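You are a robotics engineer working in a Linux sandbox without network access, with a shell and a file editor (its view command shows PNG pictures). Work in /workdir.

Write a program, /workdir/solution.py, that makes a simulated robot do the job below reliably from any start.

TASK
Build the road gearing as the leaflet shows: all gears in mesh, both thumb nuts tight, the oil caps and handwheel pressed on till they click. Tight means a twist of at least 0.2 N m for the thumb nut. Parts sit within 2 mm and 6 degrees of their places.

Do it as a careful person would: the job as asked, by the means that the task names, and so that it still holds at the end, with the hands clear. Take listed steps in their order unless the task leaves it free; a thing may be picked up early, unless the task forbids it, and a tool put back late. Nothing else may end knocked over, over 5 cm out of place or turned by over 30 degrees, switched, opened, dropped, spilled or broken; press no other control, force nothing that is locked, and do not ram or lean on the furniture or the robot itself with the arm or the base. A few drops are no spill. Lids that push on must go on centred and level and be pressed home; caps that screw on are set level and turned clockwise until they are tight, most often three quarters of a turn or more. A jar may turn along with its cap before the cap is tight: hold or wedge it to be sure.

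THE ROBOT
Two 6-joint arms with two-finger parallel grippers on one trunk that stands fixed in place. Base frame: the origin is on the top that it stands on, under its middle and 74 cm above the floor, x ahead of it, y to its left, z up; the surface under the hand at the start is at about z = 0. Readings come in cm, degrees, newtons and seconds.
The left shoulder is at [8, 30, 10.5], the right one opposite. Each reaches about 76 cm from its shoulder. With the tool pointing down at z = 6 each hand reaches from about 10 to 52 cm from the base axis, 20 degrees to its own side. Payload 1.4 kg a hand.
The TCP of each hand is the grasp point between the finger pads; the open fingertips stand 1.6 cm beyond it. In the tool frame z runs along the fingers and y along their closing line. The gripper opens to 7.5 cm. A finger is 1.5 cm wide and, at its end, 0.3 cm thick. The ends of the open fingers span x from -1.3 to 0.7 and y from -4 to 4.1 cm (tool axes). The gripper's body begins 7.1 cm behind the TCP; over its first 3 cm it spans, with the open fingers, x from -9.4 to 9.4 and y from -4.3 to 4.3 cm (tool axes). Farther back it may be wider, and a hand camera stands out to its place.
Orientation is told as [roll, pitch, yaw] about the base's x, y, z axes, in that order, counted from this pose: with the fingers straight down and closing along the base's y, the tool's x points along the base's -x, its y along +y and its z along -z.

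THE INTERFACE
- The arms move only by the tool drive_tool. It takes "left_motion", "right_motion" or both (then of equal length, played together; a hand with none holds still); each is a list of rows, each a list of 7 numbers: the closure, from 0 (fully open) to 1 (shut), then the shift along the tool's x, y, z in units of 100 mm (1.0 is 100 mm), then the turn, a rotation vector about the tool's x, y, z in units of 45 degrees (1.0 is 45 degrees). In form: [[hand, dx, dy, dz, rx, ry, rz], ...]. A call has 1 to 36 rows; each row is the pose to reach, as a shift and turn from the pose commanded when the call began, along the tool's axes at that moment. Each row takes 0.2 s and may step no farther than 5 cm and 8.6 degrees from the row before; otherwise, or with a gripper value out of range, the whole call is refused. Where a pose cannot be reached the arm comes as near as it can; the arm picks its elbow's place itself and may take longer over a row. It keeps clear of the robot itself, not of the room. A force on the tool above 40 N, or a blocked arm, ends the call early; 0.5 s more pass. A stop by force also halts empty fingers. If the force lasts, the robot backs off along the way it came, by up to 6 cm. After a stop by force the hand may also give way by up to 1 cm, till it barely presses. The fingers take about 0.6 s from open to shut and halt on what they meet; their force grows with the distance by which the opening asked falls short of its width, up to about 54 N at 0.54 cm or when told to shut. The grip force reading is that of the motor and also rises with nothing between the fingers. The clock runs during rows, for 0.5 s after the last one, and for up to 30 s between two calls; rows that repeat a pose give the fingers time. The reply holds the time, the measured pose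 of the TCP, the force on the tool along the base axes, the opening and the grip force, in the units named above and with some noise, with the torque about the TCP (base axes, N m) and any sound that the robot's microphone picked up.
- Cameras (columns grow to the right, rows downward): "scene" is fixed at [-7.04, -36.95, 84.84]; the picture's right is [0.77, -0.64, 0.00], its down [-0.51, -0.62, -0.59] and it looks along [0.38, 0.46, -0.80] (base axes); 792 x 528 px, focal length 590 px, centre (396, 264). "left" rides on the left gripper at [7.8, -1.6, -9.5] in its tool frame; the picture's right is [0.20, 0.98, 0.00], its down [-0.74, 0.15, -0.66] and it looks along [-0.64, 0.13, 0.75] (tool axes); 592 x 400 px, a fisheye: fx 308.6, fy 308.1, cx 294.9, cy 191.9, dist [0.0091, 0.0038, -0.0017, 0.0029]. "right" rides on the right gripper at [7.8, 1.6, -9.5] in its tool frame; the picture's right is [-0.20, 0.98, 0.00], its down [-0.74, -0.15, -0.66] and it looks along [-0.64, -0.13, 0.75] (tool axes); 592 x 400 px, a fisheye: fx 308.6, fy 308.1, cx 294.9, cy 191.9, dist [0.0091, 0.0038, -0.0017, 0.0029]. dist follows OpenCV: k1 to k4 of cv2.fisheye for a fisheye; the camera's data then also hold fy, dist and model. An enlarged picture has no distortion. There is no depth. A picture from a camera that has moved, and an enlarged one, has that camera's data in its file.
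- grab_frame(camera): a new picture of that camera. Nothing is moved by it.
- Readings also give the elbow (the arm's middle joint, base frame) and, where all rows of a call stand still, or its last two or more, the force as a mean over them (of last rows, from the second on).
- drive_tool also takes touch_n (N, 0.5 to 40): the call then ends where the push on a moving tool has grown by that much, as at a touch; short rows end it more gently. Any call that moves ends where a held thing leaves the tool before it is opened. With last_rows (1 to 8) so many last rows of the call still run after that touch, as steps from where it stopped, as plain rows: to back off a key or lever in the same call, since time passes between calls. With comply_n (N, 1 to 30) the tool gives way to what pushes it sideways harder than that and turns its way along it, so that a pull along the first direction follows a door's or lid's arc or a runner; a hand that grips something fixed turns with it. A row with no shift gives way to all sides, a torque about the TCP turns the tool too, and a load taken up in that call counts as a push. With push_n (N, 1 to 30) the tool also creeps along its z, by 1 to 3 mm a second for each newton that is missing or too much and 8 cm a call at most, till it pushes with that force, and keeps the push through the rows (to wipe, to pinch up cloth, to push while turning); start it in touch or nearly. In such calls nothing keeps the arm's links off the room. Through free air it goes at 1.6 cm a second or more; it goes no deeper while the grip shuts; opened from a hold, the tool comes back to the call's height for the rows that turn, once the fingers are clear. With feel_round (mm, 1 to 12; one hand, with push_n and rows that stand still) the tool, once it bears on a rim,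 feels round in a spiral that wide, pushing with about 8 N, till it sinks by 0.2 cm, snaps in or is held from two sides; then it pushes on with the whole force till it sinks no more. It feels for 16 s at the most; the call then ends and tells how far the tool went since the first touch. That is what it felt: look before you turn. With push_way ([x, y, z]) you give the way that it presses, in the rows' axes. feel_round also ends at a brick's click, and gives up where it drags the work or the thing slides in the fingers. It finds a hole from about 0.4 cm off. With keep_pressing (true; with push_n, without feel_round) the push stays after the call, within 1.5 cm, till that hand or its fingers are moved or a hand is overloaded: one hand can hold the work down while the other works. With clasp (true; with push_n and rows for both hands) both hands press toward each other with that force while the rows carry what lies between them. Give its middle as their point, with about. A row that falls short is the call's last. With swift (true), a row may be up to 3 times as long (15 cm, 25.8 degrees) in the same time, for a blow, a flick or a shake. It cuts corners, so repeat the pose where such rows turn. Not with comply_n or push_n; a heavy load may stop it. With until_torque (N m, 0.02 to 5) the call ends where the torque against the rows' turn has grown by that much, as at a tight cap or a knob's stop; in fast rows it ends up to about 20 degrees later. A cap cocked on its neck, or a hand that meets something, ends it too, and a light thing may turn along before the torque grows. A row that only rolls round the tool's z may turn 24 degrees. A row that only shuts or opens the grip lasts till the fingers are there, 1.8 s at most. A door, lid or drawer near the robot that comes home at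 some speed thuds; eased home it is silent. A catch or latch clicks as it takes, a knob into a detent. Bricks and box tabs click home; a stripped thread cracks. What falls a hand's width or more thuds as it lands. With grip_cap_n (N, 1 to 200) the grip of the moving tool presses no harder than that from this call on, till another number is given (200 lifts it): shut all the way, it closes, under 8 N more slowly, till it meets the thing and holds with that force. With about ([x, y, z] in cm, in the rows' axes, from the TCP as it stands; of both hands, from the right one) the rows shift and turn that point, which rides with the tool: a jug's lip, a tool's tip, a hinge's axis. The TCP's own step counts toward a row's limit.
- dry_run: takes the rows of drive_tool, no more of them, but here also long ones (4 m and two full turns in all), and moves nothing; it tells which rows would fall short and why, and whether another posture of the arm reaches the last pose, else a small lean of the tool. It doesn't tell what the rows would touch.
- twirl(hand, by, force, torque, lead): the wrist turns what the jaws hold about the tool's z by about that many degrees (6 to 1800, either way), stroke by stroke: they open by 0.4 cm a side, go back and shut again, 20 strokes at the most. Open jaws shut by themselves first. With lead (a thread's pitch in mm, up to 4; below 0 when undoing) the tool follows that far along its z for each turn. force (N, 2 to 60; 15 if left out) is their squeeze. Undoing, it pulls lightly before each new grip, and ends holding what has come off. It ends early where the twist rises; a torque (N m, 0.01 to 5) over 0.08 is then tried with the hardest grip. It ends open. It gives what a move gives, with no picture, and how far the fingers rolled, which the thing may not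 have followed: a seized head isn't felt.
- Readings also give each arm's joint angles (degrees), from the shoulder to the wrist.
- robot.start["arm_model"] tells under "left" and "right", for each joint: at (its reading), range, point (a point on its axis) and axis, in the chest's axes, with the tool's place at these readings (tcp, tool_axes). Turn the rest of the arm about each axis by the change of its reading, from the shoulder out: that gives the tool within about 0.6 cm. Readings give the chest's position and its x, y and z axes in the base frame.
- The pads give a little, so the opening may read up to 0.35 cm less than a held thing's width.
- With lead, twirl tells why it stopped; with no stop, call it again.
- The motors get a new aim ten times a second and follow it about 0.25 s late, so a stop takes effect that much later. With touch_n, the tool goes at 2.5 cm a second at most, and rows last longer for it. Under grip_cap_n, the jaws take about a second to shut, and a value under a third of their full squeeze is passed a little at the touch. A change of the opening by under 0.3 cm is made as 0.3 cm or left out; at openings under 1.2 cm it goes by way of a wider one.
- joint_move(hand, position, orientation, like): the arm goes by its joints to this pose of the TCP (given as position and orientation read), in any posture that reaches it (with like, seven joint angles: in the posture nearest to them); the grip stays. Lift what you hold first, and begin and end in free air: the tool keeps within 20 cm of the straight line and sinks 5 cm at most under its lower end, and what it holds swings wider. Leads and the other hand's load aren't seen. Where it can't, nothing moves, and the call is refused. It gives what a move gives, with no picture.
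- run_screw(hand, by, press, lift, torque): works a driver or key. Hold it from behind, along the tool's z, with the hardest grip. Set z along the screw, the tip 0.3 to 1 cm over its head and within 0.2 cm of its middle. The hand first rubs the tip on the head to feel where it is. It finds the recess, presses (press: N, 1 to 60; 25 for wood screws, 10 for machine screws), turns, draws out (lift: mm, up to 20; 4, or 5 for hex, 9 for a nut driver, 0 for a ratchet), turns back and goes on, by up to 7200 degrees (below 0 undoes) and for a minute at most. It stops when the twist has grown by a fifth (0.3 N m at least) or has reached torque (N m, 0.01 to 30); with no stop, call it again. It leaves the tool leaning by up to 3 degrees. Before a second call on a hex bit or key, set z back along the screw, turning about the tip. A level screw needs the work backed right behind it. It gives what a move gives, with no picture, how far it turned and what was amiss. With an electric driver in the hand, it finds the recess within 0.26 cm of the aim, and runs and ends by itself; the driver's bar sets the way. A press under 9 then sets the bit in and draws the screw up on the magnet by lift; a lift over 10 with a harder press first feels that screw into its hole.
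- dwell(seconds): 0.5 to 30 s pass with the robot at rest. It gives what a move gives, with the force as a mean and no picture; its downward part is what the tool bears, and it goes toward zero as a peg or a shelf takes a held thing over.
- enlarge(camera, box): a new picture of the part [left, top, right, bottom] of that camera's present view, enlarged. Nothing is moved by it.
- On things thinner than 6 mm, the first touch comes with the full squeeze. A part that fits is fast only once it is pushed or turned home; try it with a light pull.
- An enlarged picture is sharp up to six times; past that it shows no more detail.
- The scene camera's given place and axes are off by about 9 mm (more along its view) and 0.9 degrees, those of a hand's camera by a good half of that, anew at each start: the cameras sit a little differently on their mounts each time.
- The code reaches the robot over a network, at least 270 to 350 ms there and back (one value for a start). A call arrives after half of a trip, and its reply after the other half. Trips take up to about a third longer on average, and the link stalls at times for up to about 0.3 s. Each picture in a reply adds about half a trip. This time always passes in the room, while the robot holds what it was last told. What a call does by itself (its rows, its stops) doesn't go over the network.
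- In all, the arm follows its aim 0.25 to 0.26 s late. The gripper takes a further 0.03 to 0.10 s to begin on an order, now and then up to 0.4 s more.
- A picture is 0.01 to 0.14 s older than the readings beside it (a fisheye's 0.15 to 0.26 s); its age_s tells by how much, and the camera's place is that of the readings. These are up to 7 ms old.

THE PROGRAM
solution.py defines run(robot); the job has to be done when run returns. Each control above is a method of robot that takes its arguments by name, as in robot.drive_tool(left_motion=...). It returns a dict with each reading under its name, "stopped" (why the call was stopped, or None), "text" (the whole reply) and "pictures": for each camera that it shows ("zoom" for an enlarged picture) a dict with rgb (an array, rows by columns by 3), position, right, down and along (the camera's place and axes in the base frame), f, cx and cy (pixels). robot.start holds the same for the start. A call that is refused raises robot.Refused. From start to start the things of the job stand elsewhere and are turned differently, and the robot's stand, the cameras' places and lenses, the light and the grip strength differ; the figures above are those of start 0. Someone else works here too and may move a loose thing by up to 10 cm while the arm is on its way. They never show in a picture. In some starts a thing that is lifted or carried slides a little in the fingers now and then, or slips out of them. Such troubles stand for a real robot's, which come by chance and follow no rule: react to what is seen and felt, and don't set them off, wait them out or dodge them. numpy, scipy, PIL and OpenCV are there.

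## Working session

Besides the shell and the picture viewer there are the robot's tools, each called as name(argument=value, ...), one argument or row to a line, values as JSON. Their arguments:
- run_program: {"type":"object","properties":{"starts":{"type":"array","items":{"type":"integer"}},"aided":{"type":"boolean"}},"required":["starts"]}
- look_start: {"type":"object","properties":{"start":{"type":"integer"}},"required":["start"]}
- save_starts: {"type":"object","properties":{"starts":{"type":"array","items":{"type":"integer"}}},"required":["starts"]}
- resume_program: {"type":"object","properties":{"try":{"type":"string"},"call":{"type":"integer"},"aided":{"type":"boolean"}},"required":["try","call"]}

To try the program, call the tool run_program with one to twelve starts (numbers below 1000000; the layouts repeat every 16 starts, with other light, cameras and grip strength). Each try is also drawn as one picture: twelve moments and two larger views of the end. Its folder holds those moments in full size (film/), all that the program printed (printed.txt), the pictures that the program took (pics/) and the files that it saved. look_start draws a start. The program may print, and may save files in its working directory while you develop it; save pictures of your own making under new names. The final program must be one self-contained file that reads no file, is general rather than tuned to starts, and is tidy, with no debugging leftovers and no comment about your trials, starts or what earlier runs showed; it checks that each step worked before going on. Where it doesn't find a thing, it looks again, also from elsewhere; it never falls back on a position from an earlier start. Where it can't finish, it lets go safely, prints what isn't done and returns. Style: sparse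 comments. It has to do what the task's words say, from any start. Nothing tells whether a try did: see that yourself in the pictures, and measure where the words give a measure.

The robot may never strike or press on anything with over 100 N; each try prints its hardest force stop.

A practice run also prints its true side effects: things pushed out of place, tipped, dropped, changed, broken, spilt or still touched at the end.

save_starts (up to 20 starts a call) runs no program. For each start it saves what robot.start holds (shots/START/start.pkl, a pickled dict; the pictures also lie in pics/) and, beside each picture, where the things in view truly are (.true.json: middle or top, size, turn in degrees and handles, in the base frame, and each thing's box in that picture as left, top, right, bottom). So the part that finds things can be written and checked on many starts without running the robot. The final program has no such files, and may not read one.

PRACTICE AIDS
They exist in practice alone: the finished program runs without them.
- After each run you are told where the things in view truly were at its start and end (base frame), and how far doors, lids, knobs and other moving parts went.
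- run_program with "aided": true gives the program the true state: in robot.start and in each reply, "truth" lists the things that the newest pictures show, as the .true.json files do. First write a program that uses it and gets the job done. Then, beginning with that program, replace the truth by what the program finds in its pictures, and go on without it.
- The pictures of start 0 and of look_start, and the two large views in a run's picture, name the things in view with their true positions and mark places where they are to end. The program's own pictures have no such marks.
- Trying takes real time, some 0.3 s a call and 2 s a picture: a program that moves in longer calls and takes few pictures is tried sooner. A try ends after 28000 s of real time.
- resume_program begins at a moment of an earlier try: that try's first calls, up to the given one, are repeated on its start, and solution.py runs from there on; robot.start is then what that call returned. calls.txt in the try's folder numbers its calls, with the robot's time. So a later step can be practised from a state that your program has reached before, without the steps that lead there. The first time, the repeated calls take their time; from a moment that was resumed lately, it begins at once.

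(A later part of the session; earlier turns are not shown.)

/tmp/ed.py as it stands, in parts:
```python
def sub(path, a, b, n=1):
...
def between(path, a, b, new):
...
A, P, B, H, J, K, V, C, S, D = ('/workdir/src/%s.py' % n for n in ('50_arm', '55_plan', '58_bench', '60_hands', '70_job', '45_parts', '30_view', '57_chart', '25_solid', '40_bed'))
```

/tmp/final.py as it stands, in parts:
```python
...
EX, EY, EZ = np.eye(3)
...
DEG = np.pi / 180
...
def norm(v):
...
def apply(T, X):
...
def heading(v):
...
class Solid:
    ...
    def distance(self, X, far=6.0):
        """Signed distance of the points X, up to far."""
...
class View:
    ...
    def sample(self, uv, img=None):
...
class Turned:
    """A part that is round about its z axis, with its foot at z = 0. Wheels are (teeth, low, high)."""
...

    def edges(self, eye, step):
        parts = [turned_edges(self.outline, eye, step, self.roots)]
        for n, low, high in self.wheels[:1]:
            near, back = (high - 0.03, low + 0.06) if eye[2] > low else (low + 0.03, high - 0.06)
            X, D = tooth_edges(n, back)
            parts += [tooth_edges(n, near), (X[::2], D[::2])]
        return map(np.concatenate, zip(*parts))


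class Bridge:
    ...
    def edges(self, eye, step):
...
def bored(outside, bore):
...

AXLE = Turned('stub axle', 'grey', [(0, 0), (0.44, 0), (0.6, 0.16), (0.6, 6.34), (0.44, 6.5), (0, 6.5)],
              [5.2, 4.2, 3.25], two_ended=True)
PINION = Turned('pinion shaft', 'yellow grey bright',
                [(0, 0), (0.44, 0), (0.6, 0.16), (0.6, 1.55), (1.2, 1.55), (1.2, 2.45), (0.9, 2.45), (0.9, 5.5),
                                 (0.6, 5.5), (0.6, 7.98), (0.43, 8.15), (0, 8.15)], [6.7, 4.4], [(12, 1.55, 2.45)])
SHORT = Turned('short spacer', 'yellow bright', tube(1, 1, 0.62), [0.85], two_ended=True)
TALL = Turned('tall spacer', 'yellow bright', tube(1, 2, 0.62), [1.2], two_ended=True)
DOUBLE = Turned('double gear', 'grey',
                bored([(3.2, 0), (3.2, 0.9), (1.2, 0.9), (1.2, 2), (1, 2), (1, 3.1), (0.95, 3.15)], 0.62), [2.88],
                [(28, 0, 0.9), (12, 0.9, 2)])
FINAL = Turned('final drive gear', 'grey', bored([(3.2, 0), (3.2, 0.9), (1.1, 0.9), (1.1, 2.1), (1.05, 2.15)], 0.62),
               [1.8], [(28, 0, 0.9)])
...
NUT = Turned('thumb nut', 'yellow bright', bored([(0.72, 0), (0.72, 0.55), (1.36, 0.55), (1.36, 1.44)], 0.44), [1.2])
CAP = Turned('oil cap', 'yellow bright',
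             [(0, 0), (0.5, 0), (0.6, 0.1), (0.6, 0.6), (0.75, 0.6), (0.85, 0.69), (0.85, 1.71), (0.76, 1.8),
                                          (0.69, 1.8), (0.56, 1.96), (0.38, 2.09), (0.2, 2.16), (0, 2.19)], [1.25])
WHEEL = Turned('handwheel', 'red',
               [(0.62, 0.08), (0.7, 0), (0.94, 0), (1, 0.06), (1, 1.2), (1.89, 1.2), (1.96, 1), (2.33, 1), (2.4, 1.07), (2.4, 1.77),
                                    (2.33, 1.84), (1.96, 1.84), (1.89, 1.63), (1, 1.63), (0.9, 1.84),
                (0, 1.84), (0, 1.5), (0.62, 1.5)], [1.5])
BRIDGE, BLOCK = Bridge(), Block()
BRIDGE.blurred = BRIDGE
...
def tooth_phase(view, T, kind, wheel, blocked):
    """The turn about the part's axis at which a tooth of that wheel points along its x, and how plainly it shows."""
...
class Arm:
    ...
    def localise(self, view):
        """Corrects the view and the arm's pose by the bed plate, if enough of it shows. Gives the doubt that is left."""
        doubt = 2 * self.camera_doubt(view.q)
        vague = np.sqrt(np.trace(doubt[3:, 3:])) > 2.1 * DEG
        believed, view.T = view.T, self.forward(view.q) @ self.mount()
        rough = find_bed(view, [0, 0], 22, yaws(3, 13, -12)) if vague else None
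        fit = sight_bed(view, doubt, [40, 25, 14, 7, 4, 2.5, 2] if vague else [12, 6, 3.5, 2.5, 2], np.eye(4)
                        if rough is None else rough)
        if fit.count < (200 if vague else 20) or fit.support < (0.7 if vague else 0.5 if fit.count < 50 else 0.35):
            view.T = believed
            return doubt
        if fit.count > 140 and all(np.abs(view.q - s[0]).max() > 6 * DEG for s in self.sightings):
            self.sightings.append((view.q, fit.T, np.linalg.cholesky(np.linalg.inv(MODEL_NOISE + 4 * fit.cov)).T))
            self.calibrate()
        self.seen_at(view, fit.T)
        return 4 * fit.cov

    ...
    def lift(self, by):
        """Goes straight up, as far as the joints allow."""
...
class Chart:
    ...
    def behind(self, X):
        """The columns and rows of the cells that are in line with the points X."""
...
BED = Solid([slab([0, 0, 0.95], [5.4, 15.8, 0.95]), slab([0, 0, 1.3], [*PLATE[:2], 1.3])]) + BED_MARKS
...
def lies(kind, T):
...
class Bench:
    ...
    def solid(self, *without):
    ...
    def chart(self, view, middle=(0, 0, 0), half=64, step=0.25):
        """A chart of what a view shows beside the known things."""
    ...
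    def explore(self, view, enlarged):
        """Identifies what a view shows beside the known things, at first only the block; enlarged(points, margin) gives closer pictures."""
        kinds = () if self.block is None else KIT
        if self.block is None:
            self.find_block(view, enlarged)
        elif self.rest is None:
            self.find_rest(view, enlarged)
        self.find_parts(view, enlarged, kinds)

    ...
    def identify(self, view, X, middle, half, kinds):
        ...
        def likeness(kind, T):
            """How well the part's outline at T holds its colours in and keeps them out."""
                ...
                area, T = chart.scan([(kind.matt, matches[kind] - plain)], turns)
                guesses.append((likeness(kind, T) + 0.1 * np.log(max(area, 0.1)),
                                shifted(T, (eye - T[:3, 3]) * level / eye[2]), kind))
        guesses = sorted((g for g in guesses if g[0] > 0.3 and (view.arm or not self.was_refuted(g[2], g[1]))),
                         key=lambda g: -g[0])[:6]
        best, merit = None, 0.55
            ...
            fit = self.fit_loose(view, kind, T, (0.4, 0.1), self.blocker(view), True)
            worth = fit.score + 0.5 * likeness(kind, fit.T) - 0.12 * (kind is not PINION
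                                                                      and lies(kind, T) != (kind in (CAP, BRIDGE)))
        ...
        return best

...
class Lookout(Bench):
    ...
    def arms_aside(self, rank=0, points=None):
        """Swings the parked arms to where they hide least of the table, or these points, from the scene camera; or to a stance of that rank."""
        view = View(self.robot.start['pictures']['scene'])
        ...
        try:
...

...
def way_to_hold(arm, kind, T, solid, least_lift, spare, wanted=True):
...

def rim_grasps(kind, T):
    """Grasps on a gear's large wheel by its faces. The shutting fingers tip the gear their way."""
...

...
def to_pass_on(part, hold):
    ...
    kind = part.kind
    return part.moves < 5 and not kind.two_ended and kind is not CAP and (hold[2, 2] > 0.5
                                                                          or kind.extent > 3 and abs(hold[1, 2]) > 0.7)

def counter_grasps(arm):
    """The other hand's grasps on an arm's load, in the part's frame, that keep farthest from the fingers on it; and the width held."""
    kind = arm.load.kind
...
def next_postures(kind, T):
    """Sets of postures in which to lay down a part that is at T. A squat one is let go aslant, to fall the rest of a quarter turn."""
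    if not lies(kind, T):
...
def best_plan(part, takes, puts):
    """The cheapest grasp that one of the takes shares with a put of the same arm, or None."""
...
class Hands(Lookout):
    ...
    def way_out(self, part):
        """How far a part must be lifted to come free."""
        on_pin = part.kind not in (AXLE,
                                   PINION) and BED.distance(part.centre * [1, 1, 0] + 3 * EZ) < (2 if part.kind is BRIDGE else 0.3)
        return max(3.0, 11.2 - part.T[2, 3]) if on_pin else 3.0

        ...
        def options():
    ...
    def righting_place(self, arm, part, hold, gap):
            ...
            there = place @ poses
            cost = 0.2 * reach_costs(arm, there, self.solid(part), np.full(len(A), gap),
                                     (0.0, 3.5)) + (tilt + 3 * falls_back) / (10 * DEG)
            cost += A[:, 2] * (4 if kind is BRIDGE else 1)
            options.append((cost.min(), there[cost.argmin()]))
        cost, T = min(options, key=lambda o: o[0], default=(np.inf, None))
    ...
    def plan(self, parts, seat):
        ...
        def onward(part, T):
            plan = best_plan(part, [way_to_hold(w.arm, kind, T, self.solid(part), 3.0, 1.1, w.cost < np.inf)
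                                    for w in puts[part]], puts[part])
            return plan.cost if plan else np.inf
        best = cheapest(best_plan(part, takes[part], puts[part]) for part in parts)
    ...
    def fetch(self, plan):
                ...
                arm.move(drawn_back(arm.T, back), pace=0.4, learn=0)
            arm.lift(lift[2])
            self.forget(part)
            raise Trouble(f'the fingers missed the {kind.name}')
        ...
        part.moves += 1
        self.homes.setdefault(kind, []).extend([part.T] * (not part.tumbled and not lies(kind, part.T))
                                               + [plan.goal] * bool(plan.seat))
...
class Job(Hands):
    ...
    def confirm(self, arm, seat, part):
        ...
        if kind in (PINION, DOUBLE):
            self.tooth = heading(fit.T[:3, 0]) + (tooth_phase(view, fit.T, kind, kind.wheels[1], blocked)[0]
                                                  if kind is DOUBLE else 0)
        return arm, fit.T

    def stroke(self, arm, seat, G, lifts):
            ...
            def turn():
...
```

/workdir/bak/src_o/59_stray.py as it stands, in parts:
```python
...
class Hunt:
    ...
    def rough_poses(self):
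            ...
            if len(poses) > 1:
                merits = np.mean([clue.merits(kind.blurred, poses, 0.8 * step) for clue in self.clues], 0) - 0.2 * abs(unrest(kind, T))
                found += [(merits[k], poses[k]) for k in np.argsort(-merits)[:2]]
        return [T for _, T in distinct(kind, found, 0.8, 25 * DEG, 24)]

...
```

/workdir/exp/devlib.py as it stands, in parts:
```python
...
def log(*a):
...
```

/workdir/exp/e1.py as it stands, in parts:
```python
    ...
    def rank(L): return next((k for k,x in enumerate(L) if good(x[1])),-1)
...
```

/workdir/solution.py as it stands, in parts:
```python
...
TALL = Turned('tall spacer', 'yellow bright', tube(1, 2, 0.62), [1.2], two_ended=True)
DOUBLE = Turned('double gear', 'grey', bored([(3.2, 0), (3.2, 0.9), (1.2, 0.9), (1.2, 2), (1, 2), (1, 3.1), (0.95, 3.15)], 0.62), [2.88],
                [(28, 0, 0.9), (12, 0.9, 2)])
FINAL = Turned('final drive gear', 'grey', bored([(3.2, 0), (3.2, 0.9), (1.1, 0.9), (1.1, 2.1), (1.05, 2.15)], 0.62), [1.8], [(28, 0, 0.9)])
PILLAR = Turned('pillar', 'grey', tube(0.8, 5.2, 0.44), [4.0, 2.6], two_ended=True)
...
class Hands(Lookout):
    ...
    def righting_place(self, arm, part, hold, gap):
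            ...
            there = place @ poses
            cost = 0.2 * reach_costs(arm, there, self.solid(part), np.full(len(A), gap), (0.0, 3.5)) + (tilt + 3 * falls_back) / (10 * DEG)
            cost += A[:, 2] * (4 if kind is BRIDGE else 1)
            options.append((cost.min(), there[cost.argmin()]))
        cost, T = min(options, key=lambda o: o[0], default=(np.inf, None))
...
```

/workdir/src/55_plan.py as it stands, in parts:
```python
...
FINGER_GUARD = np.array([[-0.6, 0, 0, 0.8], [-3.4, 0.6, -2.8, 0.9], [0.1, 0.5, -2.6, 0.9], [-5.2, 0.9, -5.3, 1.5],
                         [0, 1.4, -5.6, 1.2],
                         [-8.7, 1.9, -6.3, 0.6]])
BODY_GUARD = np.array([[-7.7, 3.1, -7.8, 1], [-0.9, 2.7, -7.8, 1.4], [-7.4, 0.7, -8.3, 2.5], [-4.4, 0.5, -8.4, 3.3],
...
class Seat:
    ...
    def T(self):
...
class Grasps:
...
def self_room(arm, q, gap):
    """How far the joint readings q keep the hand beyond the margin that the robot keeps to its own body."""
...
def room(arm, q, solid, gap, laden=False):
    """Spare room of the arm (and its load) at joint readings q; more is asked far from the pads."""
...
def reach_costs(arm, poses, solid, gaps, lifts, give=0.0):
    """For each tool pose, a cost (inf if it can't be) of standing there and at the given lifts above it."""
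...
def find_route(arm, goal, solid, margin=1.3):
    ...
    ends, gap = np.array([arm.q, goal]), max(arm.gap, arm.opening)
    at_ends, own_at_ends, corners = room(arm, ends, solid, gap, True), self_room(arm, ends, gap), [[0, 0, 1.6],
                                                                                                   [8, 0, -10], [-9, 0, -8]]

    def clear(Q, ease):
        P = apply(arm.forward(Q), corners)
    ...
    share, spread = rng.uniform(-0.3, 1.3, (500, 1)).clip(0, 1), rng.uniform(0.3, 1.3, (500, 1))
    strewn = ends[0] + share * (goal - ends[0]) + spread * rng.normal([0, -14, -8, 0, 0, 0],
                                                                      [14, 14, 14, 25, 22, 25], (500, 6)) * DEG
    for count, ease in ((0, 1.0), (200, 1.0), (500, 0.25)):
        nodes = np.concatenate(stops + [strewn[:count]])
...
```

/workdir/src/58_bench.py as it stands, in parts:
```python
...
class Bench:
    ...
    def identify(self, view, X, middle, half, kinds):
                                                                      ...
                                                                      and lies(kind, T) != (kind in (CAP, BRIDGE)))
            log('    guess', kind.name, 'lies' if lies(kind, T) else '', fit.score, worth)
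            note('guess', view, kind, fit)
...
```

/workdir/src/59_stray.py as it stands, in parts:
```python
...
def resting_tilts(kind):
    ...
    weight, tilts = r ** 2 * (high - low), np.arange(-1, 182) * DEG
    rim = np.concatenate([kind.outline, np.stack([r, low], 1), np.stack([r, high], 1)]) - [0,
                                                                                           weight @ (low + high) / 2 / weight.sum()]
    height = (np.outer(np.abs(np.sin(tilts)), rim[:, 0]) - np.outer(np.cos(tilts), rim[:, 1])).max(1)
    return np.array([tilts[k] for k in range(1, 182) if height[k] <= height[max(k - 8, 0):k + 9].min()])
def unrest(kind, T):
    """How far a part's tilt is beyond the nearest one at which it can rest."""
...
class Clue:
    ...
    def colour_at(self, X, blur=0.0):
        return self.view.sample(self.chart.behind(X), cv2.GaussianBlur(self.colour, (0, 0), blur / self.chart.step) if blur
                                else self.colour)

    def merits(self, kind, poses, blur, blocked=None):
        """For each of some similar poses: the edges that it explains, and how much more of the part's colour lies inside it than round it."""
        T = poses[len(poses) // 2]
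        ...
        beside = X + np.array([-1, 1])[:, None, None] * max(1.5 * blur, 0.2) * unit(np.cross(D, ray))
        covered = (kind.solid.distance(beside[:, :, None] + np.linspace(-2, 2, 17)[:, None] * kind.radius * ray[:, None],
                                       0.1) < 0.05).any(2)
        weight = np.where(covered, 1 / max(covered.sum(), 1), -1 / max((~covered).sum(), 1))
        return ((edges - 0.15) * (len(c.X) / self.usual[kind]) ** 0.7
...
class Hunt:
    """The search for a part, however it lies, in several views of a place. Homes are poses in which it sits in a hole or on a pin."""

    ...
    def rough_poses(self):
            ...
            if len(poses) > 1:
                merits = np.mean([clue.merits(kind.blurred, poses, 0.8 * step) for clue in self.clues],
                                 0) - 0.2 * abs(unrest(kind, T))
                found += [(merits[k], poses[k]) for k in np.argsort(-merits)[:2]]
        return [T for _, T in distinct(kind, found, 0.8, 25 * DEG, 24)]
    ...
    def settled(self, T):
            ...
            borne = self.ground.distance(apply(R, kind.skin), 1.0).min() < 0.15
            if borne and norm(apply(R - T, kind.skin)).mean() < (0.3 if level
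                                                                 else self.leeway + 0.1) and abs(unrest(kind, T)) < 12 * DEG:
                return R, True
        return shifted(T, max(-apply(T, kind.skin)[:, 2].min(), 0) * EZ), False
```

```bash
cd /workdir && ./py - <<'EOF'
from ed import *
Y='src/59_stray.py'
between(K,"AXLE = Turned(","SHORT = Turned(","""AXLE = Turned('stub axle', 'grey', [(0, 0), (0.44, 0), (0.6, 0.16), (0.6, 6.34), (0.44, 6.5), (0, 6.5)],
              [5.2, 4.2, 3.25], two_ended=True)
PINION = Turned('pinion shaft', 'yellow grey bright',
                [(0, 0), (0.44, 0), (0.6, 0.16), (0.6, 1.55), (1.2, 1.55), (1.2, 2.45), (0.9, 2.45), (0.9, 5.5),
                 (0.6, 5.5), (0.6, 7.98), (0.43, 8.15), (0, 8.15)], [6.7, 4.4], [(12, 1.55, 2.45)])
""")
between(K,"DOUBLE = Turned(","FINAL = Turned(","""DOUBLE = Turned('double gear', 'grey', bored([(3.2, 0), (3.2, 0.9), (1.2, 0.9), (1.2, 2), (1, 2), (1, 3.1), (0.95, 3.15)], 0.62),
                [2.88], [(28, 0, 0.9), (12, 0.9, 2)])
""")
between(K,"CAP = Turned(","BRIDGE, BLOCK =","""CAP = Turned('oil cap', 'yellow bright',
             [(0, 0), (0.5, 0), (0.6, 0.1), (0.6, 0.6), (0.75, 0.6), (0.85, 0.69), (0.85, 1.71), (0.76, 1.8),
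              (0.69, 1.8), (0.56, 1.96), (0.38, 2.09), (0.2, 2.16), (0, 2.19)], [1.25])
WHEEL = Turned('handwheel', 'red',
               [(0.62, 0.08), (0.7, 0), (0.94, 0), (1, 0.06), (1, 1.2), (1.89, 1.2), (1.96, 1), (2.33, 1), (2.4, 1.07), (2.4, 1.77),
                (2.33, 1.84), (1.96, 1.84), (1.89, 1.63), (1, 1.63), (0.9, 1.84), (0, 1.84), (0, 1.5), (0.62, 1.5)], [1.5])
""")
sub(P,"""                         [0, 1.4, -5.6, 1.2],
                         [-8.7, 1.9, -6.3, 0.6]])""","""                         [0, 1.4, -5.6, 1.2], [-8.7, 1.9, -6.3, 0.6]])""")
between(P,"    at_ends, own_at_ends, corners =","    def clear(Q, ease)","""    at_ends, own_at_ends = room(arm, ends, solid, gap, True), self_room(arm, ends, gap)
    corners = [[0, 0, 1.6], [8, 0, -10], [-9, 0, -8]]

""")
between(P,"    strewn = ends[0] + share","    for count, ease in","""    detours = rng.normal([0, -14, -8, 0, 0, 0], [14, 14, 14, 25, 22, 25], (500, 6)) * DEG
    strewn = ends[0] + share * (goal - ends[0]) + spread * detours
""")
sub(A,"""[12, 6, 3.5, 2.5, 2], np.eye(4)
                        if rough is None else rough)""","""[12, 6, 3.5, 2.5, 2],
                        np.eye(4) if rough is None else rough)""")
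between(B,"            worth = fit.score + 0.5","            log('    guess'","""            unusual = kind is not PINION and lies(kind, T) != (kind in (CAP, BRIDGE))
            worth = fit.score + 0.5 * likeness(kind, fit.T) - 0.12 * unusual
""")
sub(B,'"""Identifies what a view shows beside the known things, at first only the block; enlarged(points, margin) gives closer pictures."""','"""Identifies what a view shows, at first only the block; enlarged(points, margin) gives closer pictures."""')
between(Y,"    rim = np.concatenate([kind.outline","    height = (np.outer","""    balance = weight @ (low + high) / 2 / weight.sum()
    rim = np.concatenate([kind.outline, np.stack([r, low], 1), np.stack([r, high], 1)]) - [0, balance]
""")
between(Y,"        return self.view.sample(self.chart.behind(X)","    def merits(","""        colour = cv2.GaussianBlur(self.colour, (0, 0), blur / self.chart.step) if blur else self.colour
        return self.view.sample(self.chart.behind(X), colour)

""")
between(Y,"        covered = (kind.solid.distance(","        weight = np.where(covered","""        sight_lines = beside[:, :, None] + np.linspace(-2, 2, 17)[:, None] * kind.radius * ray[:, None]
        covered = (kind.solid.distance(sight_lines, 0.1) < 0.05).any(2)
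""")
between(Y,"                merits = np.mean([clue.merits(kind.blurred, poses, 0.8","                found += [(merits[k]","""                merits = np.mean([clue.merits(kind.blurred, poses, 0.8 * step) for clue in self.clues], 0)
                merits -= 0.2 * abs(unrest(kind, T))
""")
between(Y,"            if borne and norm(apply(R - T","                return R, True","""            near = norm(apply(R - T, kind.skin)).mean() < (0.3 if level else self.leeway + 0.1)
            if borne and near and abs(unrest(kind, T)) < 12 * DEG:
""")
sub(Y,'"""For each of some similar poses: the edges that it explains, and how much more of the part\'s colour lies inside it than round it."""','"""Scores similar poses by the edges that they explain, and by the part\'s colour inside them against that round them."""')
sub(Y,'"""The search for a part, however it lies, in several views of a place. Homes are poses in which it sits in a hole or on a pin."""','"""The search for a part, however it lies, in several views of a place. Homes are its poses in holes and on pins."""')
sub(H,'"""Swings the parked arms to where they hide least of the table, or these points, from the scene camera; or to a stance of that rank."""','"""Swings the parked arms to where they hide least (by rank) of the table, or these points, from the scene camera."""')
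sub(H,'"""The other hand\'s grasps on an arm\'s load, in the part\'s frame, that keep farthest from the fingers on it; and the width held."""','"""The other hand\'s grasps on an arm\'s load that keep farthest from the fingers on it, and the width held."""')
sub(H,'"""Sets of postures in which to lay down a part that is at T. A squat one is let go aslant, to fall the rest of a quarter turn."""','"""Sets of postures in which to lay down a part that is at T. A squat one is let go aslant, to fall upright."""')
between(H,"    return part.moves < 5 and not kind.two_ended","def counter_grasps","""    wrong_way_up = hold[2, 2] > 0.5 or kind.extent > 3 and abs(hold[1, 2]) > 0.7
    return wrong_way_up and part.moves < 5 and not kind.two_ended and kind is not CAP


""")
between(H,"        on_pin = part.kind not in","        return max(3.0, 11.2","""        over_bed = BED.distance(part.centre * [1, 1, 0] + 3 * EZ) < (2 if part.kind is BRIDGE else 0.3)
        on_pin = over_bed and part.kind not in (AXLE, PINION)
""")
between(H,"            cost = 0.2 * reach_costs(arm, there","            options.append((cost.min()","""            cost = 0.2 * reach_costs(arm, there, self.solid(part), np.full(len(A), gap), (0.0, 3.5))
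            cost += (tilt + 3 * falls_back) / (10 * DEG) + A[:, 2] * (4 if kind is BRIDGE else 1)
""")
between(H,"            plan = best_plan(part, [way_to_hold(w.arm, kind, T, self.solid(part)","            return plan.cost if plan","""            ways = [way_to_hold(w.arm, kind, T, self.solid(part), 3.0, 1.1, w.cost < np.inf) for w in puts[part]]
            plan = best_plan(part, ways, puts[part])
""")
between(H,"        self.homes.setdefault(kind, [])","        arm.lift(lift[2])\n        return True","""        stood = not part.tumbled and not lies(kind, part.T)
        self.homes.setdefault(kind, []).extend([part.T] * stood + [plan.goal] * bool(plan.seat))
""")
between(J,"            self.tooth = heading(fit.T[:3, 0]) + (tooth_phase","        return arm, fit.T","""            self.tooth = heading(fit.T[:3, 0])
        if kind is DOUBLE:
            self.tooth += tooth_phase(view, fit.T, kind, kind.wheels[1], blocked)[0]
""")
EOF
cat exp/ed.py | head -20; diff -r bak/src_o src | grep -c '^>' ; ./final /tmp/final.py; grep -n "self.confirm(" src/*.py; grep -n -A3 "rng = \|share, spread\|share =" src/55_plan.py
```

```text
def sub(path, a, b, n=1):
    s = open(path).read(); assert s.count(a) >= 1, (path, a)
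    if n == 1: assert s.count(a) == 1, (path, a, s.count(a))
    open(path, 'w').write(s.replace(a, b))
def between(path, a, b, new):
    s = open(path).read(); assert s.count(a) == 1, (path, a, s.count(a)); i = s.index(a); j = s.index(b, i + 1) if b else len(s)
    open(path, 'w').write(s[:i] + new + s[j:])
A, P, B, H, J, K, V, C, S, D = ('/workdir/src/%s.py' % n for n in ('50_arm', '55_plan', '58_bench', '60_hands', '70_job', '45_parts', '30_view', '57_chart', '25_solid', '40_bed'))
126
unused in rim_grasps {'kind'}
unused in edges {'eye', 'step'}
once: ['run', '__add__']
undefined: set() lines 3007 widest 132
src/70_job.py:73:                    self.confirm(self.active(), seat, part)
src/70_job.py:128:        self.confirm(arm, seat, part)
src/70_job.py:265:        self.confirm(arm, seat, part)
src/70_job.py:318:        self.confirm(arm, seat, part)
src/70_job.py:338:                    self.confirm(arm, seat, part)
176:    T, rng = arm.forward(ends), np.random.default_rng(0)
177-    lifted = [arm.inverse(S) for d in (3, 7) for S in (shifted(T, d * EZ), T @ pose(p=-d * EZ))]
178-    stops = [Q - angle * DEG * np.eye(6)[1] for Q in [ends] + lifted for angle in ((10, 22, 36) if Q is ends else (0, 16))]
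179:    share, spread = rng.uniform(-0.3, 1.3, (500, 1)).clip(0, 1), rng.uniform(0.3, 1.3, (500, 1))
180-    detours = rng.normal([0, -14, -8, 0, 0, 0], [14, 14, 14, 25, 22, 25], (500, 6)) * DEG
181-    strewn = ends[0] + share * (goal - ends[0]) + spread * detours
182-    for count, ease in ((0, 1.0), (200, 1.0), (500, 0.25)):
```

```bash
cd /workdir && ./py - <<'EOF'
from ed import *
sub(J,"        return arm, fit.T\n","")
sub(H,"def rim_grasps(kind, T):","def rim_grasps(_, T):")
sub(K,"""    def edges(self, eye, step):
        long, short""","""    def edges(self, *_):
        long, short""")
EOF
./final /tmp/final.py; ./mk exp/full.py; time ./py exp/t1.py 0 6 9 15 | grep END; cp -r src bak/src_p
```

```text
once: ['run', '__add__']
undefined: set() lines 3006 widest 132
END ALL DONE t 1374.4 calls 602
END ALL DONE t 1565.5 calls 665
END ALL DONE t 1455.0 calls 620
END ALL DONE t 1453.3 calls 625
real	1m12.535s
user	1m12.028s
sys	0m0.425s
```

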